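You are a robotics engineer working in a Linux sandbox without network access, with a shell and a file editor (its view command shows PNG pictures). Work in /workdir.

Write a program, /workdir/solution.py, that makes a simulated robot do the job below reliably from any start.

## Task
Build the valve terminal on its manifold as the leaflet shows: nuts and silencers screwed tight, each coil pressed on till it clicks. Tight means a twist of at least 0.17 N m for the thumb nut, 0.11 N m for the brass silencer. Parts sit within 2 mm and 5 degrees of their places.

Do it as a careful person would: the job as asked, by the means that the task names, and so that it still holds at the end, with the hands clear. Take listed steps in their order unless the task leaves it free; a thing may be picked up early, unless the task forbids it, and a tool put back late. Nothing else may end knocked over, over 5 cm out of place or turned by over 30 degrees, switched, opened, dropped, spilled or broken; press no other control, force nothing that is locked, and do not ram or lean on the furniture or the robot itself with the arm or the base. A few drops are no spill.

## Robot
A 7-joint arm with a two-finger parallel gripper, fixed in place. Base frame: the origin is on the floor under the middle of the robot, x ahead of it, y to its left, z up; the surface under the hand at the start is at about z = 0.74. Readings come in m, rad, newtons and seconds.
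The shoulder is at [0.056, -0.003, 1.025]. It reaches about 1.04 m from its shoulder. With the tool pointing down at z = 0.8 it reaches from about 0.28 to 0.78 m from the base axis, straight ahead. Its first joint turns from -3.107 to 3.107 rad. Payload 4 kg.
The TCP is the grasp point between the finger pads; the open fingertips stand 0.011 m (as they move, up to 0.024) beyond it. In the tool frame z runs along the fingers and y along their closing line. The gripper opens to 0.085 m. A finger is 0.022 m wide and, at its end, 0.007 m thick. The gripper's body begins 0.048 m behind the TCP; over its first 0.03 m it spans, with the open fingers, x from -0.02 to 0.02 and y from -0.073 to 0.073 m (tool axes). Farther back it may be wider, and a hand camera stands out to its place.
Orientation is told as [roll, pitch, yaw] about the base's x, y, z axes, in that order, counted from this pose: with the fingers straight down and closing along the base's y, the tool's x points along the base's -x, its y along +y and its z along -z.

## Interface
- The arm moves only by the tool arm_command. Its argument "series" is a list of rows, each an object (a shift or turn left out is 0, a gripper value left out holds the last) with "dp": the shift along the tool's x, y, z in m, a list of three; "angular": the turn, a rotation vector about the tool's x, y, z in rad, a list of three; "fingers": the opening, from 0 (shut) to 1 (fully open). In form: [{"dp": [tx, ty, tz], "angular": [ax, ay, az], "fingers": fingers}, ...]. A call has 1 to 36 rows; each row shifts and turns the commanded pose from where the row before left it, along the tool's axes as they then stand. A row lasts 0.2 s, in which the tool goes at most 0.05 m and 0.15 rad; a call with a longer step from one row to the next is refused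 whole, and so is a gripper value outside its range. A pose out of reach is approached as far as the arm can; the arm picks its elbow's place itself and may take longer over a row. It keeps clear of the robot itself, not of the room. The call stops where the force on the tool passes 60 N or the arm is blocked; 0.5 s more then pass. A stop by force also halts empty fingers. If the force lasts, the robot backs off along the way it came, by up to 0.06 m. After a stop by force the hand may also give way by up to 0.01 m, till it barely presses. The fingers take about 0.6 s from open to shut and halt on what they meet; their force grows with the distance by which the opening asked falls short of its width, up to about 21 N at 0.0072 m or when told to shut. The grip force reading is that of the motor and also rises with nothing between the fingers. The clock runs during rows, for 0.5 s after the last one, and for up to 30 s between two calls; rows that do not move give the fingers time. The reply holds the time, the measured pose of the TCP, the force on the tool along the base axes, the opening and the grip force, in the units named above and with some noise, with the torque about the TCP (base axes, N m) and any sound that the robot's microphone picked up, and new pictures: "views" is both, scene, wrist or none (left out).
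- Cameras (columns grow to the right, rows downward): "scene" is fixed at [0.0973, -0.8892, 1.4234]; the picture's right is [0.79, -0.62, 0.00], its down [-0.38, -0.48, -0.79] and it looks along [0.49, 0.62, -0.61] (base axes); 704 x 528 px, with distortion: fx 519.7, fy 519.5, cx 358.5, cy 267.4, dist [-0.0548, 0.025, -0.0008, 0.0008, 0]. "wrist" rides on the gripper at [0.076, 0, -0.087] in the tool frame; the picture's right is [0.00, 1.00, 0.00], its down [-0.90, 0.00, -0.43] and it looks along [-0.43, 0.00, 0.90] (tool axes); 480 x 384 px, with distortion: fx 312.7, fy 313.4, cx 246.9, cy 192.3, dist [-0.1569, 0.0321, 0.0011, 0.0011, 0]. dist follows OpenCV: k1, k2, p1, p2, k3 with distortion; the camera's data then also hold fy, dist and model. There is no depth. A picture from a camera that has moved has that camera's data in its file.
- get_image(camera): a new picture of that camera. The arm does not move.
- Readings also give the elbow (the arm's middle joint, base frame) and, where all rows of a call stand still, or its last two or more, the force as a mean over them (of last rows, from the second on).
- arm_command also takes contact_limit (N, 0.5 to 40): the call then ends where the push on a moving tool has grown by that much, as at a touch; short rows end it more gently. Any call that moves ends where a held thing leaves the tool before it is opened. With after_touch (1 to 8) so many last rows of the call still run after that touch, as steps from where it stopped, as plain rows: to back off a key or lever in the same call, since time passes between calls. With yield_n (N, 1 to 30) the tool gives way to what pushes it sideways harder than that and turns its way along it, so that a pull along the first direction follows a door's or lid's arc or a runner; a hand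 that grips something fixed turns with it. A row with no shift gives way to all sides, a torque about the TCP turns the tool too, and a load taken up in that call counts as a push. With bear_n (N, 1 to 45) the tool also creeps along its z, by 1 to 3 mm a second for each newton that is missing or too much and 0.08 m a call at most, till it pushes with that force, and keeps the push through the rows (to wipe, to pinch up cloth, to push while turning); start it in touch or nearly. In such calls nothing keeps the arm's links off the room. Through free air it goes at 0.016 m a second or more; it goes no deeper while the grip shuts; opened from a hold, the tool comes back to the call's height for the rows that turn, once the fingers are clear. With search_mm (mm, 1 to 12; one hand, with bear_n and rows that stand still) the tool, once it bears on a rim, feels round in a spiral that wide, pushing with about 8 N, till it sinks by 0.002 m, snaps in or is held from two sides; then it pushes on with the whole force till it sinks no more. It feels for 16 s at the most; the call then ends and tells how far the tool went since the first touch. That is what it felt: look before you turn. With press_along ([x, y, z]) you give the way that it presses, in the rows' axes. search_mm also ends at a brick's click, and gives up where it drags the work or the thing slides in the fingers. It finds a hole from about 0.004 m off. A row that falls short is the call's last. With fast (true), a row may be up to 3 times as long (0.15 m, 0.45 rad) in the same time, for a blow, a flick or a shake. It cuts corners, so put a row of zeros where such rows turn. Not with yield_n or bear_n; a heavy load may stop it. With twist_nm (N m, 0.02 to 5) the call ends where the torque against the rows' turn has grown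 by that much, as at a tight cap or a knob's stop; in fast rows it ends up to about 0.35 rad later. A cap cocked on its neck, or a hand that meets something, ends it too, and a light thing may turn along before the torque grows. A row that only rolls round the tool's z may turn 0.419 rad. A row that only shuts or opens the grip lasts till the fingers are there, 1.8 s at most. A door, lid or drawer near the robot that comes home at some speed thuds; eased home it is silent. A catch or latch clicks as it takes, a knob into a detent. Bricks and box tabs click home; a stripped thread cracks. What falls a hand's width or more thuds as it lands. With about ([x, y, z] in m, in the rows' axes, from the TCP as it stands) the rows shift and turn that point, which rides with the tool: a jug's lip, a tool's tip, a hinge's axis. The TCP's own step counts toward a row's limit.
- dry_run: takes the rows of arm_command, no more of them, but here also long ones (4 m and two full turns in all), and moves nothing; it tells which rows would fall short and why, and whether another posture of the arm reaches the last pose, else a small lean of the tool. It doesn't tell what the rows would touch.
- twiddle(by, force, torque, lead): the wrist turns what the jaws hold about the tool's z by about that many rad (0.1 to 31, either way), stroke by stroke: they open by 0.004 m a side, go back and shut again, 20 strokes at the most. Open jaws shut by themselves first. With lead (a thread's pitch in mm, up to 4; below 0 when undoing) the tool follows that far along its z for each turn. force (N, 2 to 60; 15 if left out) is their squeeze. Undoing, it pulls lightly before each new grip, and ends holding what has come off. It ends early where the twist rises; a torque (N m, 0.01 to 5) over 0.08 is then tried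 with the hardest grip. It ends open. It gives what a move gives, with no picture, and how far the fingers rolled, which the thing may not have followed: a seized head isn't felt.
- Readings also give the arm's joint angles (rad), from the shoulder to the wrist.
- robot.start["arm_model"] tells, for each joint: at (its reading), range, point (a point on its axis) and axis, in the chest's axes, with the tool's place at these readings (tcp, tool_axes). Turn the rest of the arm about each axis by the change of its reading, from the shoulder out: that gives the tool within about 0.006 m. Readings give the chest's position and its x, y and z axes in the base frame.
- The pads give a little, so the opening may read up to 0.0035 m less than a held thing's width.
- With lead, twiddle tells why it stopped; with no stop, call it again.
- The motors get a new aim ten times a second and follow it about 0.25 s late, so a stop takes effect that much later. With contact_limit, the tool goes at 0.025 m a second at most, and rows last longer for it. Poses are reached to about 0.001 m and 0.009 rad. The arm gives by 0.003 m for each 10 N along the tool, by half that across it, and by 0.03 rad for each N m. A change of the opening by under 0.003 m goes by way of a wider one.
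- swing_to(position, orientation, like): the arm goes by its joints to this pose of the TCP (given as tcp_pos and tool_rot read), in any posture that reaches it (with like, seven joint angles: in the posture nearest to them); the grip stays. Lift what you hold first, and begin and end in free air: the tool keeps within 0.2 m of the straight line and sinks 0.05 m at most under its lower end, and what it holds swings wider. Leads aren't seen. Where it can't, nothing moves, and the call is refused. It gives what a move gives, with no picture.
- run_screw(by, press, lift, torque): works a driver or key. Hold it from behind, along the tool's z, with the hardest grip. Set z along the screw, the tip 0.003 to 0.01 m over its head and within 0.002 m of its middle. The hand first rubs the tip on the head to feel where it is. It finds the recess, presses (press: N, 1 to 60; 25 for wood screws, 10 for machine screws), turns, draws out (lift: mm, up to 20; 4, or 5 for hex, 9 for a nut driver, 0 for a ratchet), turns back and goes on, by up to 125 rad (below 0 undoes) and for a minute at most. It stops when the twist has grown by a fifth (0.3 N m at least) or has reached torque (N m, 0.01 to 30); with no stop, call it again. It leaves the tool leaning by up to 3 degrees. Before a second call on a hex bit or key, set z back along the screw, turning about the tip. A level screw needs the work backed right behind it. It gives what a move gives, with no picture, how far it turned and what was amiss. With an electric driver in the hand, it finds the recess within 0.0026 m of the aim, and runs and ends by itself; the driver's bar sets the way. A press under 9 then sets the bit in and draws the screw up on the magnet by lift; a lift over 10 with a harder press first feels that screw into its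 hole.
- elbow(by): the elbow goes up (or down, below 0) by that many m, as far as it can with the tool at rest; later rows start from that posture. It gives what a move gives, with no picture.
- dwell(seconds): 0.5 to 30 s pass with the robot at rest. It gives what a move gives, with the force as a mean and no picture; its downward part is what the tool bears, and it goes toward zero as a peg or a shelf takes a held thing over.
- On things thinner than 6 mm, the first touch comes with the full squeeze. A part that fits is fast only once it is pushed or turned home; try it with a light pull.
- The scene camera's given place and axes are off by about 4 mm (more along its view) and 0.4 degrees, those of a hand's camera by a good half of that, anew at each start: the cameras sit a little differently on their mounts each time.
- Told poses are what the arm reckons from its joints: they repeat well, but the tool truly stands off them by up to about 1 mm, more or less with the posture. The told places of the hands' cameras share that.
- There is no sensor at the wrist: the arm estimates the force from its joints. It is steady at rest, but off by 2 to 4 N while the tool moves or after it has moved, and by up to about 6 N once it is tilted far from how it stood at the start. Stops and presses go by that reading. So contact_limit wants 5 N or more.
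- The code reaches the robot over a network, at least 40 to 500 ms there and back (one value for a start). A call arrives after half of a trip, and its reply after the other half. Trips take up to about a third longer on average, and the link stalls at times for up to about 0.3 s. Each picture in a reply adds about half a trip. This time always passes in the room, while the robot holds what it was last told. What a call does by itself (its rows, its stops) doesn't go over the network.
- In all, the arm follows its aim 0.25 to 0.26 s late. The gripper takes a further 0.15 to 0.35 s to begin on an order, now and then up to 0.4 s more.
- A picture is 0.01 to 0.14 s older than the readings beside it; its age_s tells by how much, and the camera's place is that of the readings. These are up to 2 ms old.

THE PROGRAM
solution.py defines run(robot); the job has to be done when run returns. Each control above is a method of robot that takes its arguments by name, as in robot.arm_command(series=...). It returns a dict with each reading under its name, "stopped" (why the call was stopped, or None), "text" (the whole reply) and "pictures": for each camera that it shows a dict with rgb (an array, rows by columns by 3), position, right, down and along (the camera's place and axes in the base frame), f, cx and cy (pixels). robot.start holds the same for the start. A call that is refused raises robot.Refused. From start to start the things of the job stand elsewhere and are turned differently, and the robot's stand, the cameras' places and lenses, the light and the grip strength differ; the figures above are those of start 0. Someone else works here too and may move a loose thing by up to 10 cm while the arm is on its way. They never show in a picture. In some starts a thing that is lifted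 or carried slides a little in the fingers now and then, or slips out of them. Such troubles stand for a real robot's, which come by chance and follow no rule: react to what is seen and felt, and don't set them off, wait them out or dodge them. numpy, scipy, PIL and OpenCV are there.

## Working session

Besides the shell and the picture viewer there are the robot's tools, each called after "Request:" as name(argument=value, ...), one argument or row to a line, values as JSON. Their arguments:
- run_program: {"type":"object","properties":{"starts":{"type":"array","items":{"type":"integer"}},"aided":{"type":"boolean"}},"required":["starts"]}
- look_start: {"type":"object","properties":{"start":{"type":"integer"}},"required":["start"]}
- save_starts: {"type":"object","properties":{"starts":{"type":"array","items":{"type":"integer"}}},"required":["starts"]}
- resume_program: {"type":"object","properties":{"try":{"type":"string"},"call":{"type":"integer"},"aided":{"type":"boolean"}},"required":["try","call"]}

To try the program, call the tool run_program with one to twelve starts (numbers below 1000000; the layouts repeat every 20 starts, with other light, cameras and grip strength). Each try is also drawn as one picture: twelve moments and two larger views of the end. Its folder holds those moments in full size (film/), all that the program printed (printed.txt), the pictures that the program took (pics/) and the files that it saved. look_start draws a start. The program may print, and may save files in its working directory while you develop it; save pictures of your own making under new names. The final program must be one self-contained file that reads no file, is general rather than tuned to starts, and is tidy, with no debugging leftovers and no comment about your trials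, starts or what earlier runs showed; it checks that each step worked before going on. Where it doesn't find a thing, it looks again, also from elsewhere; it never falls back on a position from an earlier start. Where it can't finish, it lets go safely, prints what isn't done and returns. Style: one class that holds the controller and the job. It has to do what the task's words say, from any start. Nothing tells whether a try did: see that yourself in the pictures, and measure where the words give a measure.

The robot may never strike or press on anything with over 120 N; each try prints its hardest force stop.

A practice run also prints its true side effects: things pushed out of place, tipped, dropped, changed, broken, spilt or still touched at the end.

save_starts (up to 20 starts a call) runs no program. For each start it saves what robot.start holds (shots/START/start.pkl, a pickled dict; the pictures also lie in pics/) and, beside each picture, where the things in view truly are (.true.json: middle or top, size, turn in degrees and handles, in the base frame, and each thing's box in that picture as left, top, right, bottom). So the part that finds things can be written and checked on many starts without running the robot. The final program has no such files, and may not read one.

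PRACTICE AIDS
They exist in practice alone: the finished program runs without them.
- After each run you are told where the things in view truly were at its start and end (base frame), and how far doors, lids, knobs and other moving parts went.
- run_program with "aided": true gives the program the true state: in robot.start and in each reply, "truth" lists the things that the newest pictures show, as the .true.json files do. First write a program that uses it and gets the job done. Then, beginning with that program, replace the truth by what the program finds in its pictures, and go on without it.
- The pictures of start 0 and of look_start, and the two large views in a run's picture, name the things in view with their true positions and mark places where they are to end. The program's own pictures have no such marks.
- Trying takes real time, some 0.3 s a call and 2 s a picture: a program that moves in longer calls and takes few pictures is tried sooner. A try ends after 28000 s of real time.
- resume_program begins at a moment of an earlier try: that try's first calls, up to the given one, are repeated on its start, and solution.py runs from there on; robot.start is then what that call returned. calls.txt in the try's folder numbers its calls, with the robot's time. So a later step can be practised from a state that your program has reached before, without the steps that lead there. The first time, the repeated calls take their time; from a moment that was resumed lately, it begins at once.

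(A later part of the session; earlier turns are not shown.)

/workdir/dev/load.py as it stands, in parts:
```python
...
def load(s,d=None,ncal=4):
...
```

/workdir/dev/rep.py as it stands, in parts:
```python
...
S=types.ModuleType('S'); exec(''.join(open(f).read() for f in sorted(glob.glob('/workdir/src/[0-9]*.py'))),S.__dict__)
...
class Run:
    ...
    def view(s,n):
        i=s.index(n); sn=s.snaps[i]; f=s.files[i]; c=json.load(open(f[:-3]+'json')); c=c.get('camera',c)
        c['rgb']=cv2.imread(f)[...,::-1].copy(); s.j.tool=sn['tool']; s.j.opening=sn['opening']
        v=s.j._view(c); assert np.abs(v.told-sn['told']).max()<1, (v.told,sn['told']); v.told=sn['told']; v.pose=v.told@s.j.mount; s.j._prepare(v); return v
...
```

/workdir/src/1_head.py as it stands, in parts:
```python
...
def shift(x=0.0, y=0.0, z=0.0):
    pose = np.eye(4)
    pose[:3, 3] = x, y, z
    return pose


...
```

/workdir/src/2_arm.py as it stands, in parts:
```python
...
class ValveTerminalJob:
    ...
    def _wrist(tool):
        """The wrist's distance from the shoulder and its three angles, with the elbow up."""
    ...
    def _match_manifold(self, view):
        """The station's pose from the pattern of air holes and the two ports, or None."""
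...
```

```bash
cd /workdir; cat src/5_job.py; cat dev/harness.py; cat dev/sab.py; cat dev/build.sh; cat dev/rep.py
```

```text
    # ------------------------------------------------------------------------ fitting parts

    def _feel_for(self, seat):
        """Lowers the held part onto its seat, and tries close around where it meets a rim."""
        meets, rests = LEAD_IN[self.held.kind]
        clear = meets - rests + 3
        for dx, dy in PROBES:
            height = self._lower(shift(dx, dy, rests) @ seat, clear)
            if height < 2.2 or not self.held:
                break
            clear = height + 2.5
        return height < 2.2

    def _feed(self, seat, fasten):
        """Feeds the held part onto its pins, stud or port; False if it doesn't go on."""
        above = shift(z=LEAD_IN[self.held.kind][0] + 14) @ seat
        for _ in range(2):
            self.clicked = False
            if not self._carry(above):
                return False
            if self._feel_for(seat) and (not fasten or fasten()):
                return True
            if self._still_held():
                self._slide(shift(z=-self._height_over(above)) @ self.aim, 6.0)
            if not self._still_held():
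                return False
        return False

    def _is_seated(self, part):
        """Whether pictures show a part where it was set."""
        middle, views = middle_of(part), [self._snap()]
        others = self._around(middle, part)
        for attempt in range(2):
            pose = self._fit(part.kind, part.pose, views, others, (2, 2, 0.3, 0.005, 0.005, 0.05),
                             (2.5, 1.5, 1))
            found = self._judge(part.kind, pose, views, others)
            if found.match > 0.45 and norm(middle_of(found) - middle) < 2.5:
                return True
            if attempt == 0:
                view = self._look(middle, 205, unlike=views)
                views += [view] if view else []
        return False

    def _place(self, kind, seat, fasten=None):
        """Brings a part of this kind onto a seat, made fast by `fasten`; it is still held."""
        for _ in range(6):
            goal = self._fetch(kind, seat)
            if self._feed(goal, fasten):
                return goal
            if self.held:
                self._set_aside()
                self._search_near(kind, seat[:3, 3])
        raise Unfinished(f"no {kind} would go onto its seat")

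    def _lay(self, kind, seat):
        """Lays a part that only rests on its pins or studs."""
        for _ in range(4):
            part = self._let_go(self._place(kind, seat))
            if self._is_seated(part):
                part.built = True
                return
            self._lose(part)
        raise Unfinished(f"the {kind} doesn't stay on its seat")

    def _holds_fast(self):
        """Whether the held part resists a light pull."""
        rest, push = self.tool[2, 3], max(self.reply["contact_force"][2], 0)
        self._slide(shift(z=2.5 + GIVE * push) @ self.aim, 1.0)
        rise = self.tool[2, 3] - rest
        self._slide(shift(z=-2.5) @ self.aim, 1.0)
        return rise < 1.0

    def _press_home(self):
        """Presses the held coil on till it clicks."""
        for limit in (8, 11, 14):
            if not self.clicked:
                self._slide(shift(z=-5) @ self.aim, 1.0, contact_limit=limit)
        return self.clicked or self._holds_fast()

    def _press_on(self, seat):
        coil = self._let_go(self._place("solenoid coil", seat, self._press_home))
        coil.built = True
        self._confirm(coil)

    def _start_thread(self):
        """Turns the held part till it has caught its thread, and notes how far it has to go."""
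        part, start = self.held, self.tool[2, 3]
        for _ in range(2):
            self._roll(self._wrist(self.aim).roll + STROKE / 2, PITCH)
            if self._holds_fast():
                part.to_go = LEAD_IN[part.kind][1] - (start - self.tool[2, 3])
                return True
            self._roll(-STROKE)
        return False

    def _turning_pose(self, part, yaw):
        thread = THREADS[part.kind]
        return moved_to(turn(yaw * Z) @ DOWN,
                        part.pose[:3, 3] + (thread.tips + fingertip(thread.width)) * Z)

    def _regrip(self, part, stroke):
        """Opens, winds the wrist back for a stroke and takes a threaded part again."""
        width = THREADS[part.kind].width
        self._grip(width + 6)
        self._roll(self._wrist(self.aim).roll - stroke / 2)
        self._slide(self._turning_pose(part, self._lean_and_yaw(self.aim)[1]))
        self._grip(0)
        if abs(self.opening - width) > 3:
            raise Unfinished(f"the {part.kind} isn't on its thread any more")

    def _screw_on(self, kind, seat):
        """Screws a part on till it is just clear of its seat."""
        goal = self._place(kind, seat, self._start_thread)
        part = self.held
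        part.pose, part.built = goal, True
        angle = 2 * PI * (part.to_go - 0.5) / PITCH
        strokes = int(angle / STROKE) + 1
        for _ in range(strokes):
            self._regrip(part, angle / strokes)
            self._roll(angle / strokes, PITCH)
        return self._let_go(goal)

    def _tighten(self, part, strokes=2):
        """Turns a part with the hardest grip till the fingers slip, and measures its twist."""
        thread = THREADS[part.kind]
        tool = self._turning_pose(part, np.arctan2(part.pose[1, 3], part.pose[0, 3]) + PI)
        if not self._travel(tool @ shift(z=-HOVER), thread.width + 8):
            raise Unfinished(f"the arm doesn't get to the {part.kind}")
        self._settle(tool @ shift(z=-HOVER + 10))
        self._slide(tool, 4.0, contact_limit=8)
        for _ in range(4):
            for _ in range(strokes):
                self._regrip(part, STROKE)
                self._roll(STROKE, PITCH / 2, 0.2)
            self._regrip(part, 2.0)
            reply = self.robot.twiddle(by=1.0, force=60, torque=1.1 * thread.twist, lead=PITCH)
            self._note(reply)
            self.aim = self.tool.copy()
            if "rose to the torque" in reply["text"]:
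                break
            strokes = 1
        else:
            self.doubts.append(f"a {part.kind} slips in the fingers before it bears its twist")
        self._grip(thread.width + RELEASE)
        self._slide(self.aim @ shift(z=-HOVER), 12.0)
        self._confirm(part)

    def _confirm(self, part):
        if not self._is_seated(part):
            self.doubts.append(f"a {part.kind} is fast, but doesn't show squarely on its seat")

    # ------------------------------------------------------------------------ the job

    def _seat(self, x, y, z, yaw=0.0):
        return self.station @ shift(x, y, z) @ turn(yaw * Z)

    def _find_things(self):
        self._take_stock(self._find_station() + self._survey())

    def _lay_seals(self):
        for y in PLACES:
            self._lay("seal plate", self._seat(0, y, 0))

    def _lay_valves(self):
        for y, kind in zip(PLACES, VALVE_ORDER):
            self._lay(kind, self._seat(0, y, 4))

    def _lay_bar(self):
        self._lay("clamp bar", self._seat(-10, 0, 30, PI / 2))

    def _screw_nuts(self):
        """Both nuts are run down before either is tightened, as one alone would tip the bar."""
        first, second = (self._screw_on("thumb nut", self._seat(x, y, 38)) for x, y in STUDS)
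        self._tighten(second)
        self._tighten(first)
        self._tighten(second, strokes=1)

    def _press_coils(self):
        for y, kind in zip(PLACES, VALVE_ORDER):
            if "valve" in kind:
                self._press_on(self._seat(19, y, 30))

    def _screw_silencers(self):
        for x, y in PORTS:
            self._tighten(self._screw_on("brass silencer", self._seat(x, y, -7)))

    def _withdraw(self):
        """Sets down what the hand holds, and takes the hand up and away from the work."""
        if self.held and not self.held.built:
            self._set_aside()
        if self.held:
            self._let_go()
        self._go_home()

    def work(self):
        steps = [("finding the manifold and the parts", self._find_things),
                 ("the seal plates", self._lay_seals),
                 ("the valves and the blanking block", self._lay_valves),
                 ("the clamp bar", self._lay_bar),
                 ("the thumb nuts", self._screw_nuts),
                 ("the solenoid coils", self._press_coils),
                 ("the brass silencers", self._screw_silencers)]
        try:
            while steps:
                steps[0][1]()
                del steps[0]
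        except (Unfinished, self.robot.Refused) as trouble:
            print(f"Stopped: {trouble}. Not done: {', '.join(name for name, _ in steps)}.")
        try:
            self._withdraw()
        except self.robot.Refused as trouble:
            print(f"The hand couldn't be taken clear: {trouble}")
        for doubt in self.doubts:
            print(f"Not confirmed: {doubt}.")
        if not steps and not self.doubts:
            print("The valve terminal is built.")


def run(robot):
    ValveTerminalJob(robot).work()


import pickle, base64, zlib, traceback, time as _time
STATE = None
class Proxy:
    def __init__(s, r): s.r = r; s.n = 0; s.start = r.start; s.Refused = r.Refused; s.truth = []; s.trace = open('trace.txt', 'w')
    def __getattr__(s, k):
        f = getattr(s.r, k)
        def g(**a):
            s.n += 1; r = f(**a)
            if r.get('truth'): s.truth = r['truth']
            if k != 'get_image':
                opts = {q: v for q, v in a.items() if q != 'series'}
                print(s.n, k, len(a.get('series', [])), opts or '', f"t{r['time']:.1f}", (np.array(r['tcp_pos']) * 1000).round(1), 'r', np.round(r['tool_rot'], 2), 'F', r['contact_force'], f"w{r['width'] * 1000:.1f}", 'j', np.round(r['joint angles'], 2), 'STOP' if r['stopped'] else '', file=s.trace, flush=True)
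            extra = [l[:90] for l in r['text'].split('\n') if l and not l.startswith(('time','tcp_pos','tool_rot','contact_force','width','grasp_force','joint','elbow','chest','torque','mean force','truth','picture','age'))]
            if k != 'get_image' and extra and not (k == 'elbow' or 'changed by as much' in extra[0] and len(extra) == 1): print('     !', s.n, k, extra)
            return r
        return g
def deg(p): return round(float(np.degrees(np.arccos(np.clip(p[2, 2], -1, 1)))), 1)
class Dev(ValveTerminalJob):
    def __init__(s, robot):
        s.tiles = []; s.saved = []; s.events = []; s.quiet = 0; s.fits = []
        super().__init__(robot)
    def say(s, *a): print(f'[{s.robot.n} {s.reply["time"]:.0f}]', *a)
    def event(s, *a): s.say(*a); s.events.append(f'{s.robot.n} ' + ' '.join(map(str, a)))
    def true(s, kind, c):
        T = [t for t in s.robot.truth if t['name'] == kind]
        if not T: return ''
        t = min(T, key=lambda t: norm(np.array(t['centre']) * 1000 - c)); e = np.array(t['centre']) * 1000 - c
        return f'true{e.round(1)} t{t["tilt"]}' if norm(e) < 30 else ''
    def tile(s, v, kind, pose, text, size=200):
        c = apply(pose, MIDDLES[kind]); u = s._project(v, c); h = 313 * (26 if is_round(kind) else 45 if kind != 'clamp bar' else 110) / norm(c - v.pose[:3, 3]); k = size / 2 / h
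        im = cv2.warpAffine(v.rgb, np.array([[k, 0, size / 2 - k * u[0]], [0, k, size / 2 - k * u[1]]]), (size, size), flags=cv2.INTER_CUBIC)
        for q in s._project(v, s._outline(SHAPES[kind], pose, v, v.hand).points): cv2.circle(im, tuple(np.int32(((q - u) * k + size / 2).round())), 0, (255, 0, 255), -1)
        cv2.putText(im, f'{s.robot.n} {text}', (2, 11), 0, .4, (255, 255, 0)); s.tiles.append(im)
    def _snap(s):
        s.view = super()._snap(); v = s.view
        s.saved.append(dict(n=s.robot.n, tool=s.tool, told=v.told, opening=s.opening, k=len(s.saved) + 1, truth=s.robot.truth, held=s.held and (s.held.kind, s.held.grip, s.held.anchor),
                            parts=[dict(kind=p.kind, pose=p.pose, match=p.match, built=p.built) for p in s.parts]))
        return v
    def _take_stock(s, *a):
        super()._take_stock(*a); s.say('stock', [(p.kind[:5], round(float(p.match), 2), deg(p.pose)) for p in s.parts if p.match < .7 or deg(p.pose) > 0], len(s.parts)); s.check('stock')
        if len(s.parts) != 19: s.event('STOCK', len(s.parts))
    def _plan(s, part, goals, final=False, start=None):
        p = super()._plan(part, goals, final, start)
        if not final and not p or start is not None: return p
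        s.say('plan', part.kind, middle_of(part).round(), 'tilt', deg(part.pose), f'm{part.match:.2f}', 'final' if final else 'stage', p and f'c{p.cost:.1f} w{p.grip.width}/{p.opening} a{p.grip.anchor.round()} p{180-deg(p.grip.pose):.0f}')
        return p
    def _pick(s, part, plan, views):
        s.picking = part; ok = super()._pick(part, plan, views)
        s.say('pick', ok, f'w{s.opening:.1f}', ok and (part.grip @ plan.grip.pose)[:3, 3].round(1))
        if not ok: s.event('NOPICK', part.kind)
        return ok
    def _stays(s, part, views):
        ok = super()._stays(part, views)
        if getattr(s, 'picking', None) is part: s.tile(s.view, part.kind, part.pose, 'pick'); s.picking = None; s.say('  hover', ok, s.true(part.kind, middle_of(part)))
        return ok
    def _grip(s, w):
        z = s.reply['contact_force'][2], bool(s.reply['stopped']); super()._grip(w)
        if w == 0 and not s.held and not s.quiet: s.say('  shut', f'w{s.opening:.1f} g{s.reply["grasp_force"]} tip{s.tool[2, 3] - fingertip(s.opening):.1f}', z, s.reply['contact_force'])
    def _measure_in_hand(s):
        part = s.held; g = part.grip; r = super()._measure_in_hand()
        d = lambda pose: np.r_[apply(inv(s.tool) @ pose, part.anchor) - apply(g, part.anchor), np.degrees(rotation_of(inv(s.tool) @ pose @ inv(g)))].round(1)
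        s.say('  hand', f'{s._judge(part.kind, s.tool @ part.grip, [s.view], [], .1).match:.2f}', d(s.tool @ part.grip)[[0, 2, 4]], s.true(part.kind, apply(s.tool @ part.grip, MIDDLES[part.kind])))
        s.tile(s.view, part.kind, s.tool @ part.grip, 'hand')
    def _lower(s, goal, *a):
        h = super()._lower(goal, *a)
        if not s.held: return h
        s.say('  lower', round(h, 1), 'xy', (s.tool @ s.held.grip - goal)[:2, 3].round(1), s.reply['contact_force'], bool(s.reply['stopped']))
        if h > 2.2: s.event('HIGH', s.held.kind, round(h, 1))
        return h
    def _is_seated(s, part):
        ok = super()._is_seated(part); s.tile(s.view, part.kind, part.pose, 'seat'); m = middle_of(part); others = s._around(m, part)
        pose = s._fit(part.kind, part.pose, [s.view], others, (2, 2, 0.3, 0.005, 0.005, 0.05), (2.5, 1.5, 1)); f = s._judge(part.kind, pose, [s.view], others)
        s.say('seated', ok, round(float(f.match), 2), (middle_of(f) - m).round(1), s.true(part.kind, m))
        if not ok: s.event('UNSEATED', part.kind)
        return ok
    def _lose(s, part):
        s.event('LOST', part.kind, apply(inv(s.station), s.tool[:3, 3]).round()); super()._lose(part)
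    def _search_near(s, kind, point):
        if not s._missing(kind): return
        known = list(s.parts); super()._search_near(kind, point)
        new = [p for p in s.parts if not any(p is q for q in known)]
        s.event('NEAR', kind, [(apply(inv(s.station), middle_of(p)).round().tolist(), deg(p.pose), round(float(p.match), 2), s.true(p.kind, middle_of(p))) for p in new])
        for p in new: s.tile(s.view, p.kind, p.pose, 'found')
    def _go_home(s):
        s.event('HOME', np.round(s.reply['joint angles'], 1), s.reply['stopped'] or ''); return super()._go_home()
    def _set_aside(s):
        s.event('ASIDE', s.held.kind); return super()._set_aside()
    def _search_bench(s, kind):
        s.event('SEARCH', kind); return super()._search_bench(kind)
    def _make_room(s, part):
        s.event('ROOM', part.kind); return super()._make_room(part)
    def _holds_fast(s):
        z = s.tool[2, 3]; f = s.reply['contact_force'][2]; ok = super()._holds_fast(); s.say('  pull', ok, f, s.reply['contact_force'][2], round(s.tool[2, 3] - z, 1))
        if not ok: s.event('NOTFAST', s.held.kind)
        return ok
    def _start_thread(s):
        ok = super()._start_thread(); s.say('  thread', ok, ok and round(s.held.to_go, 2)); return ok
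    def _press_home(s):
        if not s.clicked: s.event('NOCLICK')
        return super()._press_home()
    def _tighten(s, part, *a, **k):
        s.quiet = 1; n = s.robot.n; super()._tighten(part, *a, **k); s.quiet = 0; s.check('tight')
    def _confirm(s, part):
        super()._confirm(part)
        if part.kind == 'solenoid coil': s.check('coil')
    def _done(s, kind, seat):
        for p in s.parts:
            if p.built and p.kind == kind and norm(p.pose[:3, 3] - seat[:3, 3]) < 12: return p
    def _lay(s, kind, seat):
        if not s._done(kind, seat): super()._lay(kind, seat); s.check(kind)
    def _press_on(s, seat):
        if not s._done('solenoid coil', seat): super()._press_on(seat)
    def _screw_on(s, kind, seat):
        p = s._done(kind, seat)
        if not p: p = super()._screw_on(kind, seat); s.check(kind)
        return p
    def _screw_nuts(s):
        if not any(p.built and p.kind == 'solenoid coil' for p in s.parts): super()._screw_nuts()
    def check(s, name):
        s.say('CHECK', name)
        keep = {k: getattr(s, k) for k in ('mount', 'white', 'station', 'fixtures', 'parts')}
        pickle.dump(keep, open(f'state{s.robot.n}.pkl', 'wb'))
    def _find_things(s):
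        if STATE: vars(s).update(pickle.loads(zlib.decompress(base64.b64decode(STATE))))
        else: super()._find_things()
    def finish(s):
        for k in range(0, len(s.tiles), 40):
            T = s.tiles[k:k + 40]; T += [0 * T[0]] * (-len(T) % 8)
            cv2.imwrite(f'tiles{k // 40}.png', np.vstack([np.hstack(T[i:i + 8]) for i in range(0, len(T), 8)])[..., ::-1])
        pickle.dump(dict(snaps=s.saved, **{k: getattr(s, k) for k in ('mount', 'white', 'station', 'fixtures')}), open('snaps.pkl', 'wb'))
def run(robot):
    np.set_printoptions(precision=2, suppress=True, linewidth=200)
    j = Dev(Proxy(robot))
    try: main(j)
    except BaseException: traceback.print_exc(file=__import__('sys').stdout); j.events.append('CRASH')
    j.finish(); j.say('END', f'cpu {_time.process_time():.0f}'); print(' ' * 2600); print('; '.join(j.events)[-700:], j.doubts, sum(p.built for p in j.parts))
def main(j):
    j.work()


class Dropper(Proxy):
    drop = None
    def arm_command(s, **a):
        go = Proxy.__getattr__(s, 'arm_command'); rows = a['series']
        if s.drop is None or len(rows) < 3 or 'contact_limit' in a: return go(**a)
        rng, width = s.drop; s.drop = None
        k = int(rng.integers(max(len(rows) - 6, 0) if rng.random() < .5 else 0, len(rows) - 1))
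        rows = [dict(r) for r in rows[:k + 3]]; rows[k]['fingers'] = min(1., (width + 12) / 85)
        go(series=rows); r = dict(go(series=[{'fingers': 0}])); r['stopped'] = 'dropped'
        return r
class Sab(Dev):
    drops = 0
    def _carry(s, goal):
        p = s.held
        if s.budget > 0 and s.rng.random() < .6:
            s.budget -= 1; s.robot.drop = s.rng, p.width; s.event('DROP', p.kind)
        ok = super()._carry(goal); s.robot.drop = None
        return ok
    def guarded(s, f, kind, *a):
        s.budget = 1 + (kind in ('clamp bar', 'blanking block'))
        try: return f(*a)
        except Unfinished as e:
            s.event('FAIL', kind, e); s.fails.append(f'{s.robot.n} {e}')
            if s.held: s._set_aside()
            if 'found' in str(e): s.parts.append(Record(kind=kind, pose=shift(0, 3000, 0), built=True, match=0))
            else:
                bad = s._choose(kind, s.station); bad.built = True
    def _lay(s, kind, seat): s.guarded(super()._lay, kind, kind, seat)
    def _press_on(s, seat): s.guarded(super()._press_on, 'solenoid coil', seat)
    def _screw_on(s, kind, seat):
        def quick():
            s._let_go(s._place(kind, seat, s._start_thread)).built = True; s.check(kind)
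        s.guarded(quick, kind)
    def _tighten(s, *a, **k): pass
    def _search_bench(s, kind):
        s.event('SEARCH', kind)
        views = s._survey(); s._observe(views); s._discover(kind, views, fallen=True)
        if not s._loose(kind): raise Unfinished(f"no {kind} was found")
def run(robot):
    np.set_printoptions(precision=2, suppress=True, linewidth=200)
    j = Sab(Dropper(robot)); j.rng = np.random.default_rng(int(np.asarray(robot.start['pictures']['scene']['rgb']).sum()) + SEED); j.fails = []
    try: main(j)
    except BaseException: traceback.print_exc(file=__import__('sys').stdout); j.fails.append('CRASH')
    j.finish(); j.say('END', f'cpu {_time.process_time():.0f}'); print(' ' * 2600); print(j.fails, j.doubts, sum(e.count('DROP') for e in j.events), 'drops')
SEED = 1
#!/bin/bash
# usage: build.sh [extra.py|-] [state.pkl]   -> dev solution with logging
cd /workdir
cat src/[0-9]*.py dev/harness.py > solution.py
if [ -n "$1" ] && [ "$1" != "-" ]; then cat $1 >> solution.py; fi
if [ -n "$2" ]; then python -c "
import base64,zlib,sys
print('STATE=%r'%base64.b64encode(zlib.compress(open('$2','rb').read())).decode())" >> solution.py; fi
python -m pyflakes solution.py 2>/dev/null | head; python -c "import ast;ast.parse(open('solution.py').read())"
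"""Rebuild views and the map from a try's snaps.pkl."""
import pickle,sys,glob,json,cv2,time,numpy as np,types
sys.path.insert(0,'/workdir')
S=types.ModuleType('S'); exec(''.join(open(f).read() for f in sorted(glob.glob('/workdir/src/[0-9]*.py'))),S.__dict__)
from types import SimpleNamespace as R
np.set_printoptions(suppress=True,precision=2,linewidth=200)
class Run:
    def __init__(s,name):
        s.dir='/workdir/runs/'+name; s.d=d=pickle.load(open(s.dir+'/snaps.pkl','rb')); s.snaps=d['snaps']
        s.files=sorted(glob.glob(s.dir+'/pics/*wrist.png'),key=lambda f:int(f.split('/')[-1].split('_')[0]))[-len(s.snaps):]
        s.j=j=S.ValveTerminalJob.__new__(S.ValveTerminalJob); j.held=None; j.parts=[]
        for k in ('mount','white','station','fixtures'): setattr(j,k,d[k])
    def index(s,n): return min(range(len(s.snaps)),key=lambda i:abs(s.snaps[i]['n']-n))
    def view(s,n):
        i=s.index(n); sn=s.snaps[i]; f=s.files[i]; c=json.load(open(f[:-3]+'json')); c=c.get('camera',c)
        c['rgb']=cv2.imread(f)[...,::-1].copy(); s.j.tool=sn['tool']; s.j.opening=sn['opening']
        v=s.j._view(c); assert np.abs(v.told-sn['told']).max()<1, (v.told,sn['told']); v.told=sn['told']; v.pose=v.told@s.j.mount; s.j._prepare(v); return v
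    def map(s,n):
        s.j.parts=[R(**p,tries=0,failed=[],merit=0,shown=1) for p in s.snaps[s.index(n)]['parts']]; return s.j
def deg(p): return round(float(np.degrees(np.arccos(np.clip(p[2,2],-1,1)))),1)
def desc(p): return p and f'{p.kind[:6]} {S.middle_of(p).round(1)} t{deg(p.pose)} m{p.match:.2f} merit{p.merit:.0f} sh{p.shown:.1f}'
def tile(j,v,kind,pose,size=240,text=''):
    c=S.apply(pose,S.MIDDLES[kind]); u=j._project(v,c); h=313*(36 if S.is_round(kind) else 50 if kind!='clamp bar' else 130)/np.linalg.norm(c-v.pose[:3,3]); k=size/2/h
    im=cv2.warpAffine(v.rgb,np.array([[k,0,size/2-k*u[0]],[0,k,size/2-k*u[1]]]),(size,size),flags=cv2.INTER_CUBIC)
    for q in j._project(v,j._outline(S.SHAPES[kind],pose,v,v.hand).points): cv2.circle(im,tuple(np.int32(((q-u)*k+size/2).round())),0,(255,0,255),-1)
    cv2.putText(im,text,(2,11),0,.4,(255,255,0)); return im
def sheet(T,path='/tmp/m.png',w=6):
    T=list(T); T+=[0*T[0]]*(-len(T)%w); cv2.imwrite(path,np.vstack([np.hstack(T[i:i+w]) for i in range(0,len(T),w)])[...,::-1])
```

```bash
cd /workdir; head -60 runs/021_start33/printed.txt | cut -c1-220; ls runs/021_start33 | head -20; ls runs/021_start33/pics | head -12; head -40 runs/021_start33/trace.txt | cut -c1-200
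```

```text
[45 54] stock [('clamp', 0.55, 0.0), ('blue ', 0.64, 6.5), ('brass', 0.62, 2.3), ('solen', 0.54, 2.0), ('blank', 0.53, 82.5), ('thumb', 0.78, 172.2), ('thumb', 0.62, 44.3)] 7
[45 54] CHECK stock
[45 54] STOCK 7
[45 54] SEARCH seal plate
[84 161] plan seal plate [732. 195. 758.] tilt 0.0 m0.62 final c2.8 w22/40 a[14.  0.  3.] p0
[87 168]   hover True true[ 0.5  0.9 -0.1] t0
[92 176] pick False w40.3 False
[92 176] NOPICK seal plate
[98 185] plan seal plate [732. 108. 758.] tilt 0.0 m0.65 final c3.0 w22/40 a[14.  0.  3.] p0
[101 192]   hover True true[ 0.5  1.6 -0.1] t0
[104 198]   shut w0.0 g16.8 tip758.9 (2.3, False) [-0.7, -1.0, 8.3]
[108 203] pick False w40.1 False
[108 203] NOPICK seal plate
[114 212] plan seal plate [732.  22. 758.] tilt 0.0 m0.70 final c2.8 w22/40 a[14.  0.  3.] p0
[117 219]   hover True true[ 0.6  1.5 -0.1] t0
[120 225]   shut w0.0 g17.7 tip759.0 (0.3, False) [0.4, -0.5, 5.2]
[124 229] pick False w40.1 False
[124 229] NOPICK seal plate
[127 233] plan seal plate [733.  66. 758.] tilt 0.0 m0.69 final c3.1 w22/40 a[14.  0.  3.] p0
[130 236]   hover True true[ 0.5  0.6 -0.1] t0
[133 242]   shut w22.1 g21.8 tip755.3 (0.0, False) [0.8, 1.3, 0.9]
[134 244] pick True w22.1 [ 0.4  0.  -1.2]
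[134 244] DROP seal plate
[138 251] LOST seal plate [14. 76. 80.]
[152 333] NEAR seal plate []
[158 372] plan seal plate [733. 153. 758.] tilt 0.0 m0.67 final c3.4 w22/34 a[14.  0.  3.] p0
[161 377]   hover True true[ 0.1  0.5 -0.1] t0
[164 383]   shut w0.0 g12.3 tip758.6 (2.7, False) [-0.2, -0.7, 5.3]
[168 388] pick False w34.1 False
[168 388] NOPICK seal plate
[171 391] plan seal plate [734.  24. 758.] tilt 0.0 m0.67 final c3.8 w22/40 a[14.  0.  3.] p0
[174 395]   hover True true[ 0.7  0.4 -0.1] t0
[177 400]   shut w22.1 g21.1 tip755.3 (0.7, False) [0.6, -0.8, 1.9]
[178 402] pick True w22.1 [-0.2  0.  -1.2]
[181 405]   hand 0.09 [ 0.  0. -0.] true[-0.4  0.7  0.5] t1
[186 412]   lower 11.0 xy [-0.1 -0.1] [0.4, 0.7, 1.1] False
[186 412] HIGH seal plate 11.0
[189 416]   lower 11.1 xy [0.2 0.1] [-0.1, 0.9, 0.8] False
[189 416] HIGH seal plate 11.1
[192 420]   lower 10.9 xy [0.1 0.2] [-0.2, 0.8, 1.4] False
[192 420] HIGH seal plate 10.9
[197 426]   lower 10.9 xy [-0.1  0.1] [0.5, 1.0, 0.4] False
[197 426] HIGH seal plate 10.9
[202 432]   lower 11.1 xy [ 0.2 -0.6] [0.7, 0.4, -0.1] False
[202 432] HIGH seal plate 11.1
[206 438]   lower 11.0 xy [0.3 0.5] [-0.1, -0.2, 0.0] False
[206 438] HIGH seal plate 11.0
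[211 444]   lower 11.1 xy [ 0.3 -0.4] [-0.5, -0.1, 0.2] False
[211 444] HIGH seal plate 11.1
[214 448]   lower 11.0 xy [ 0.2 -0.3] [-0.6, 0.8, 0.7] False
[214 448] HIGH seal plate 11.0
[219 453]   lower 10.8 xy [ 0.2 -0.2] [-0.4, 0.0, 0.9] False
[219 453] HIGH seal plate 10.8
[224 459]   lower 10.9 xy [0.4 0.6] [0.0, -0.1, 0.7] False
[224 459] HIGH seal plate 10.9
[229 465]   lower 11.0 xy [-0.3 -0.5] [0.5, 0.7, 1.0] False
[229 465] HIGH seal plate 11.0
[232 470]   lower 11.0 xy [-0.1  0.2] [-0.7, 0.6, 0.8] False
[232 470] HIGH seal plate 11.0
[237 476]   lower 10.9 xy [0.2 0.2] [-0.2, 0.6, 0.9] False
calls.txt
film
film.png
pics
printed.txt
snaps.pkl
solution.py
state45.pkl
tiles0.png
tiles1.png
tiles10.png
tiles11.png
tiles12.png
tiles2.png
tiles3.png
tiles4.png
tiles5.png
tiles6.png
tiles7.png
tiles8.png
000_scene.json
000_scene.png
000_wrist.json
000_wrist.png
003_wrist.json
003_wrist.png
007_wrist.json
007_wrist.png
011_wrist.json
011_wrist.png
014_wrist.json
014_wrist.png
1 arm_command 12  t3.1 [ 618.    67.7 1005.8] r [0.   0.   1.74] F [-0.6, 0.0, -0.3] w85.2 j [ 0.25  0.65  0.26  1.08 -0.16  1.44 -1.42] 
2 dwell 0 {'seconds': 0.5} t4.3 [ 617.9   67.2 1006. ] r [0.   0.   1.73] F [0.1, 0.3, -0.3] w85.2 j [ 0.25  0.64  0.26  1.09 -0.16  1.43 -1.42] 
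4 arm_command 4  t6.2 [612.9 122.1 877.3] r [-0.    0.    2.05] F [0.7, 0.2, -0.1] w85.2 j [ 0.31  0.75  0.17  1.31 -0.13  1.09 -1.21] 
5 dwell 0 {'seconds': 0.5} t7.4 [612.8 122.4 877. ] r [-0.    0.    2.05] F [0.4, 0.1, -0.4] w85.2 j [ 0.31  0.75  0.17  1.31 -0.13  1.09 -1.21] 
7 arm_command 9  t10.1 [605.8 107.6 876.8] r [ 0.    0.   -2.98] F [0.8, -0.2, -0.5] w85.2 j [ 0.12  0.74 -0.14  1.34  0.11  1.07 -0.12] 
8 dwell 0 {'seconds': 0.5} t11.3 [605.7 108.  876.7] r [ 0.    0.   -2.99] F [0.6, 0.2, -0.4] w85.2 j [ 0.12  0.74 -0.14  1.34  0.11  1.07 -0.12] 
10 arm_command 9  t14.2 [617.6  96.  877.2] r [ 0.    0.   -1.73] F [-0.3, -0.5, -0.1] w85.2 j [-0.06  0.8  -0.44  1.29  0.35  1.12  1.  ] 
11 dwell 0 {'seconds': 0.5} t15.4 [617.2  96.  876.8] r [ 0.    0.   -1.73] F [-0.4, -0.5, 0.4] w85.2 j [-0.06  0.8  -0.44  1.3   0.35  1.12  1.  ] 
13 arm_command 5  t18.2 [739.4 112.7 942.7] r [ 0.23  0.19 -2.09] F [-0.5, -0.9, 0.0] w85.2 j [ 0.01  0.8  -0.34  1.07  0.31  1.01  0.69] 
14 dwell 0 {'seconds': 0.5} t19.4 [739.  112.5 942.3] r [ 0.23  0.19 -2.09] F [-0.6, -1.4, -0.2] w85.2 j [ 0.01  0.8  -0.34  1.07  0.31  1.01  0.69] 
16 arm_command 5  t21.4 [738.4 -66.5 943.3] r [ 0.21  0.22 -2.48] F [0.3, 0.5, -1.0] w85.2 j [-0.23  0.78 -0.28  1.1   0.26  0.99  0.58] 
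17 dwell 0 {'seconds': 0.5} t22.6 [738.3 -67.4 943. ] r [ 0.21  0.22 -2.48] F [0.3, 0.1, -1.0] w85.2 j [-0.23  0.78 -0.28  1.1   0.26  0.99  0.58] 
19 arm_command 5  t24.9 [ 739.  -249.8  943.7] r [ 0.17  0.24 -2.88] F [-0.3, 0.0, -1.1] w85.2 j [-0.42  0.88 -0.19  0.87  0.18  1.1   0.51] 
20 dwell 0 {'seconds': 0.5} t26.1 [ 739.1 -249.5  943.6] r [ 0.17  0.24 -2.88] F [-0.5, 0.0, -1.5] w85.2 j [-0.42  0.88 -0.19  0.87  0.18  1.1   0.51] 
22 arm_command 5  t28.2 [ 607.  -292.5  948. ] r [0.   0.01 2.99] F [-1.0, -0.1, -0.5] w85.2 j [-0.54  0.83 -0.11  0.92  0.08  1.4   0.3 ] 
23 dwell 0 {'seconds': 0.5} t29.4 [ 607.3 -292.3  947.4] r [0.   0.   2.99] F [-1.7, -0.1, -0.6] w85.2 j [-0.54  0.83 -0.11  0.91  0.08  1.4   0.3 ] 
25 arm_command 5  t31.6 [ 428.5 -236.9  947.6] r [ 0.   -0.    2.99] F [0.8, 0.0, 0.8] w85.2 j [-0.68  0.41 -0.16  1.68  0.08  1.06  0.35] 
26 dwell 0 {'seconds': 0.5} t32.8 [ 429.  -237.   947.4] r [ 0.   -0.    2.99] F [1.2, 0.3, 0.8] w85.2 j [-0.68  0.41 -0.16  1.68  0.08  1.06  0.35] 
28 arm_command 5  t35.0 [573.6 -94.  947.7] r [-0.  -0.  -2.9] F [-0.4, -0.6, -1.3] w85.2 j [-0.34  0.6  -0.26  1.37  0.16  1.2   0.3 ] 
29 dwell 0 {'seconds': 0.5} t36.2 [573.7 -94.1 948. ] r [-0.  -0.  -2.9] F [0.3, -0.1, -1.0] w85.2 j [-0.34  0.6  -0.26  1.37  0.16  1.2   0.3 ] 
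31 arm_command 11  t39.5 [577.6 327.2 947.9] r [ 0.   -0.   -2.12] F [0.6, -1.0, -0.5] w85.2 j [ 0.39  0.85 -0.43  0.93  0.33  1.42  0.28] 
32 dwell 0 {'seconds': 0.5} t40.6 [577.9 327.7 947.9] r [ 0.   -0.   -2.12] F [0.3, -0.2, -0.6] w85.2 j [ 0.39  0.85 -0.43  0.93  0.32  1.42  0.28] 
34 arm_command 5  t42.7 [431.6 462.3 948.6] r [ 0.   -0.   -2.12] F [0.5, 0.7, 0.2] w85.2 j [ 0.71  0.79 -0.42  1.04  0.31  1.36 -0.06] 
35 dwell 0 {'seconds': 0.5} t43.9 [431.6 462.3 948.7] r [ 0.   -0.   -2.12] F [0.0, 0.2, -0.2] w85.2 j [ 0.7   0.79 -0.42  1.04  0.3   1.36 -0.05] 
37 arm_command 5  t46.0 [582.6 460.8 944.2] r [-0.04  0.3  -2.52] F [0.4, 0.2, 0.5] w85.2 j [ 0.56  0.83 -0.35  1.01  0.3   1.04 -0.26] 
38 dwell 0 {'seconds': 0.5} t47.1 [582.8 460.8 944.7] r [-0.04  0.3  -2.52] F [-0.1, -0.2, 1.2] w85.2 j [ 0.56  0.83 -0.35  1.02  0.31  1.04 -0.26] 
40 arm_command 5  t49.2 [729.1 427.5 926.4] r [-0.2   0.51 -2.96] F [-0.5, -0.4, -0.1] w85.2 j [ 0.47  0.93 -0.24  0.95  0.27  0.74 -0.47] 
41 dwell 0 {'seconds': 0.5} t50.4 [728.7 427.7 926.9] r [-0.2   0.52 -2.95] F [-0.8, 0.2, 0.4] w85.2 j [ 0.47  0.92 -0.24  0.96  0.27  0.73 -0.47] 
43 arm_command 5  t53.3 [758.8 269.1 942.3] r [-0.16  0.26  2.97] F [-0.4, 1.0, -0.8] w85.2 j [ 0.31  0.97 -0.17  0.7   0.15  1.19 -0.58] 
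44 dwell 0 {'seconds': 0.5} t54.5 [758.5 268.9 942.9] r [-0.16  0.26  2.97] F [-0.5, 1.1, -0.8] w85.2 j [ 0.31  0.97 -0.17  0.7   0.15  1.19 -0.58] 
46 arm_command 5  t86.6 [745.3  84.2 943.2] r [-0.2   0.23  2.57] F [-0.5, 0.4, -0.2] w85.2 j [ 0.06  0.78 -0.13  1.06  0.11  0.99 -0.73] 
47 dwell 0 {'seconds': 0.5} t87.8 [745.3  85.3 942.7] r [-0.2   0.23  2.57] F [-0.2, 0.5, 0.0] w85.2 j [ 0.06  0.79 -0.13  1.06  0.11  1.   -0.73] 
49 arm_command 5  t90.6 [735.3 -93.4 941.5] r [-0.22  0.2   2.18] F [-0.3, -0.3, -0.3] w85.2 j [-0.16  0.76 -0.04  1.11  0.02  0.97 -0.81] 
50 dwell 0 {'seconds': 0.5} t91.8 [735.3 -93.6 941.6] r [-0.22  0.2   2.18] F [-0.4, -0.2, -0.4] w85.2 j [-0.16  0.76 -0.04  1.11  0.02  0.97 -0.81] 
52 arm_command 5  t93.9 [ 731.7 -269.9  942.8] r [-0.17  0.25  2.18] F [-1.0, -1.0, -0.8] w85.2 j [-0.41  0.88 -0.06  0.87  0.04  1.09 -0.57] 
53 dwell 0 {'seconds': 0.5} t95.1 [ 732.2 -269.1  942.7] r [-0.17  0.25  2.18] F [-0.7, 0.3, -0.1] w85.2 j [-0.4   0.88 -0.06  0.87  0.04  1.09 -0.58] 
55 arm_command 4  t97.7 [ 600.1 -305.9  947.3] r [-0.   0.   2.2] F [0.4, 0.8, -0.2] w85.2 j [-0.54  0.83 -0.05  0.91  0.03  1.4  -0.44] 
56 dwell 0 {'seconds': 0.5} t98.9 [ 600.1 -305.8  947.3] r [-0.   0.   2.2] F [0.5, 0.8, 0.0] w85.2 j [-0.54  0.83 -0.05  0.91  0.03  1.4  -0.44] 
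58 arm_command 5  t101.7 [ 421.4 -250.8  947.7] r [-0.   0.   2.2] F [0.4, -0.5, 0.1] w85.2 j [-0.65  0.4  -0.05  1.68  0.02  1.05 -0.35] 
59 dwell 0 {'seconds': 0.5} t102.9 [ 421.4 -250.8  947.5] r [-0.   0.   2.2] F [0.4, -0.6, 0.2] w85.2 j [-0.65  0.4  -0.05  1.68  0.02  1.05 -0.35] 
```

```bash
cd /workdir; python - <<'E'
import cv2,numpy as np
ims=[cv2.imread(f'runs/021_start33/pics/{n}_wrist.png') for n in ('003','007','011','014')]
cv2.imwrite('/tmp/m.png',np.vstack([np.hstack(ims[:2]),np.hstack(ims[2:])]))
E
ls runs/021_start33/pics | head -14; python - <<'E'
import pickle,glob,numpy as np
for f in sorted(glob.glob('/workdir/runs/0[12]*_start*/snaps.pkl')):
    if f.split('/')[3][:3] in ('019','020','021','016'):
        d=pickle.load(open(f,'rb')); s=d['station']
        print(f.split('/')[3], s[:3,3].round(), 'yaw',np.degrees(np.arctan2(s[1,0],s[0,0])).round(), 'bearing',np.degrees(np.arctan2(s[1,3],s[0,3])).round())
E
```

```text
000_scene.json
000_scene.png
000_wrist.json
000_wrist.png
003_wrist.json
003_wrist.png
007_wrist.json
007_wrist.png
011_wrist.json
011_wrist.png
014_wrist.json
014_wrist.png
018_wrist.json
018_wrist.png
016_start0 [ 560. -191.  774.] yaw -0.0 bearing -19.0
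016_start16 [559. 111. 774.] yaw -0.0 bearing 11.0
016_start2 [560. 161. 774.] yaw -0.0 bearing 16.0
016_start3 [560. 210. 774.] yaw -0.0 bearing 21.0
016_start6 [560. 210. 774.] yaw 0.0 bearing 21.0
016_start9 [ 404. -459.  774.] yaw -45.0 bearing -49.0
019_start10 [562. 110. 774.] yaw -0.0 bearing 11.0
019_start16 [559. 111. 774.] yaw -0.0 bearing 11.0
019_start5 [560. 210. 774.] yaw -0.0 bearing 21.0
019_start8 [560. 210. 774.] yaw 0.0 bearing 21.0
020_start1 [560. 160. 774.] yaw 0.0 bearing 16.0
020_start11 [560. 210. 774.] yaw -0.0 bearing 21.0
020_start12 [560. 210. 774.] yaw -0.0 bearing 21.0
020_start13 [610. 110. 774.] yaw -0.0 bearing 10.0
020_start14 [610. 161. 774.] yaw 0.0 bearing 15.0
020_start15 [560. 110. 774.] yaw 0.0 bearing 11.0
020_start17 [558. 211. 774.] yaw 0.0 bearing 21.0
020_start18 [ 559. -191.  774.] yaw -0.0 bearing -19.0
020_start19 [560. 260. 774.] yaw 0.0 bearing 25.0
020_start4 [560. 110. 774.] yaw -0.0 bearing 11.0
020_start7 [560. 261. 774.] yaw -0.0 bearing 25.0
021_start20 [ 560. -191.  774.] yaw -0.0 bearing -19.0
021_start22 [560. 160. 774.] yaw -0.0 bearing 16.0
021_start23 [560. 211. 774.] yaw 0.0 bearing 21.0
021_start24 [560. 111. 774.] yaw -0.0 bearing 11.0
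021_start27 [560. 261. 774.] yaw -0.0 bearing 25.0
021_start28 [560. 211. 774.] yaw 0.0 bearing 21.0
021_start29 [ 403. -460.  774.] yaw -45.0 bearing -49.0
021_start32 [560. 210. 774.] yaw -0.0 bearing 21.0
021_start33 [620. 109. 774.] yaw 178.0 bearing 10.0
021_start38 [ 560. -190.  774.] yaw -0.0 bearing -19.0
```

View /tmp/m.png

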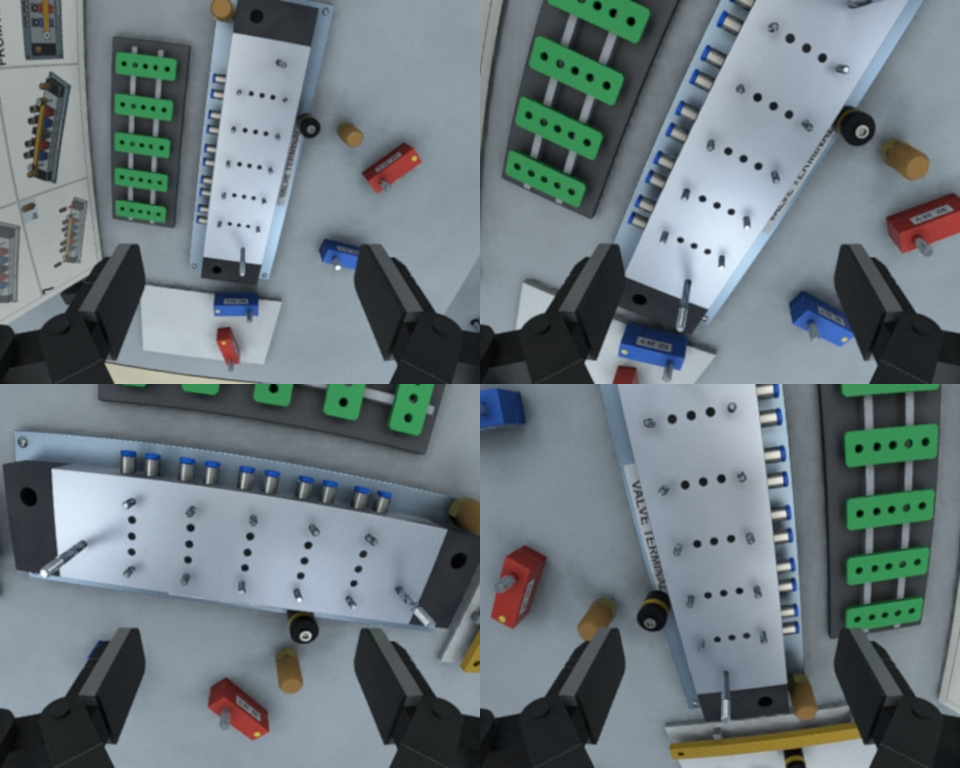

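```bash
cd /workdir; export OMP_NUM_THREADS=1 OPENBLAS_NUM_THREADS=1; nproc; cat > dev/st1.py <<'E'
from rep import *
import os
names=[d for d in sorted(os.listdir('/workdir/runs')) if d[:3] in ('016','019','020','021') and os.path.exists(f'/workdir/runs/{d}/snaps.pkl')]
for name in names:
    r=Run(name); j=r.j; true=j.station.copy(); j.mount=np.eye(4)
    if name=='021_start33': true=S.shift(610,110,774)
    out=[]
    for sn in r.snaps[:4]:
        v=r.view(sn['n']); p=j._match_manifold(v)
        if p is None: out.append('None'); continue
        e=S.inv(true)@p; out.append(f'{e[0,3]:.0f},{e[1,3]:.0f},{np.degrees(np.arctan2(e[1,0],e[0,0])):.0f}')
    print(name,out)
E
timeout 500 python dev/st1.py
```

```text
1
016_start0 ['1,-0,-0', '0,1,-0', '-1,1,-0', '-1,-1,-0']
016_start16 ['1,0,-0', '1,0,-0', '-0,1,-0', '-1,-0,-0']
016_start2 ['0,2,-0', '1,2,-0', '2,-0,0', '0,-2,-0']
016_start3 ['2,0,-0', '2,1,-0', '1,-2,0', '-2,-1,180']
016_start6 ['-2,1,-0', '-2,0,-0', '0,2,0', '2,0,180']
016_start9 ['-1,2,-0', '-1,2,-0', '-2,-1,-0', '1,-3,-0']
019_start10 ['-2,2,-0', '-2,1,-0', '1,2,0', '2,-1,-0']
019_start16 ['1,0,-0', '1,0,-0', '-0,1,-0', '-1,-0,-0']
019_start5 ['-1,1,-0', '-1,1,0', '1,1,0', '1,-1,-0']
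019_start8 ['-0,-1,-0', '0,-1,-0', '-1,-0,0', '-1,1,180']
020_start1 ['-1,-3,-0', '-1,-2,-0', '-2,1,0', '0,3,-0']
020_start11 ['-1,2,-0', '-1,1,-0', '1,1,-0', '1,-1,-0']
020_start12 ['-1,-0,-0', '-0,-1,-0', '-1,0,0', '-0,1,-0']
020_start13 ['1,2,-0', '1,2,-0', '2,-1,0', '-0,-2,0']
020_start14 ['2,-0,-0', '1,-0,-0', '1,1,-0', '-1,1,-0']
020_start15 ['0,-3,-0', '-0,-3,-0', '3,-0,0', '1,3,-0']
020_start17 ['-3,-1,-0', '-2,-0,0', '0,2,0', '2,1,180']
020_start18 ['-1,1,0', '-1,1,0', '-1,-1,-0', '1,-2,-0']
020_start19 ['1,-1,-0', '1,-1,0', '-1,-1,0', '-1,1,180']
020_start4 ['3,-1,-0', '2,-2,-0', '-1,-2,0', '-3,0,0']
020_start7 ['1,3,-0', '1,3,0', '3,-0,0', '1,-3,-180']
021_start20 ['-1,-1,0', '-1,1,0', '-1,-1,-0', '0,-1,0']
021_start22 ['3,1,-0', '2,2,-0', '-1,2,-0', '-2,-1,-0']
021_start23 ['-0,-2,-0', '10,-2,180', '2,-1,0', '2,1,-0']
021_start24 ['-2,-0,0', '-2,-1,-0', '0,-2,-0', '2,-0,0']
021_start27 ['-0,2,-0', '-0,2,0', '3,0,0', '1,-2,180']
021_start28 ['2,2,-0', '1,2,180', '-2,2,0', '-3,-1,-0']
021_start29 ['3,-2,-0', '3,-2,-0', '2,3,0', '-2,3,-0']
021_start32 ['-0,-6,-0', '1,-5,180', '5,-1,-0', '3,5,-0']
021_start33 ['9,-0,180', '-2,-0,-0', '-2,-2,-0', '0,-3,-0']
021_start38 ['2,-2,-0', '1,-1,-0', '1,2,0', '-1,2,0']
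```

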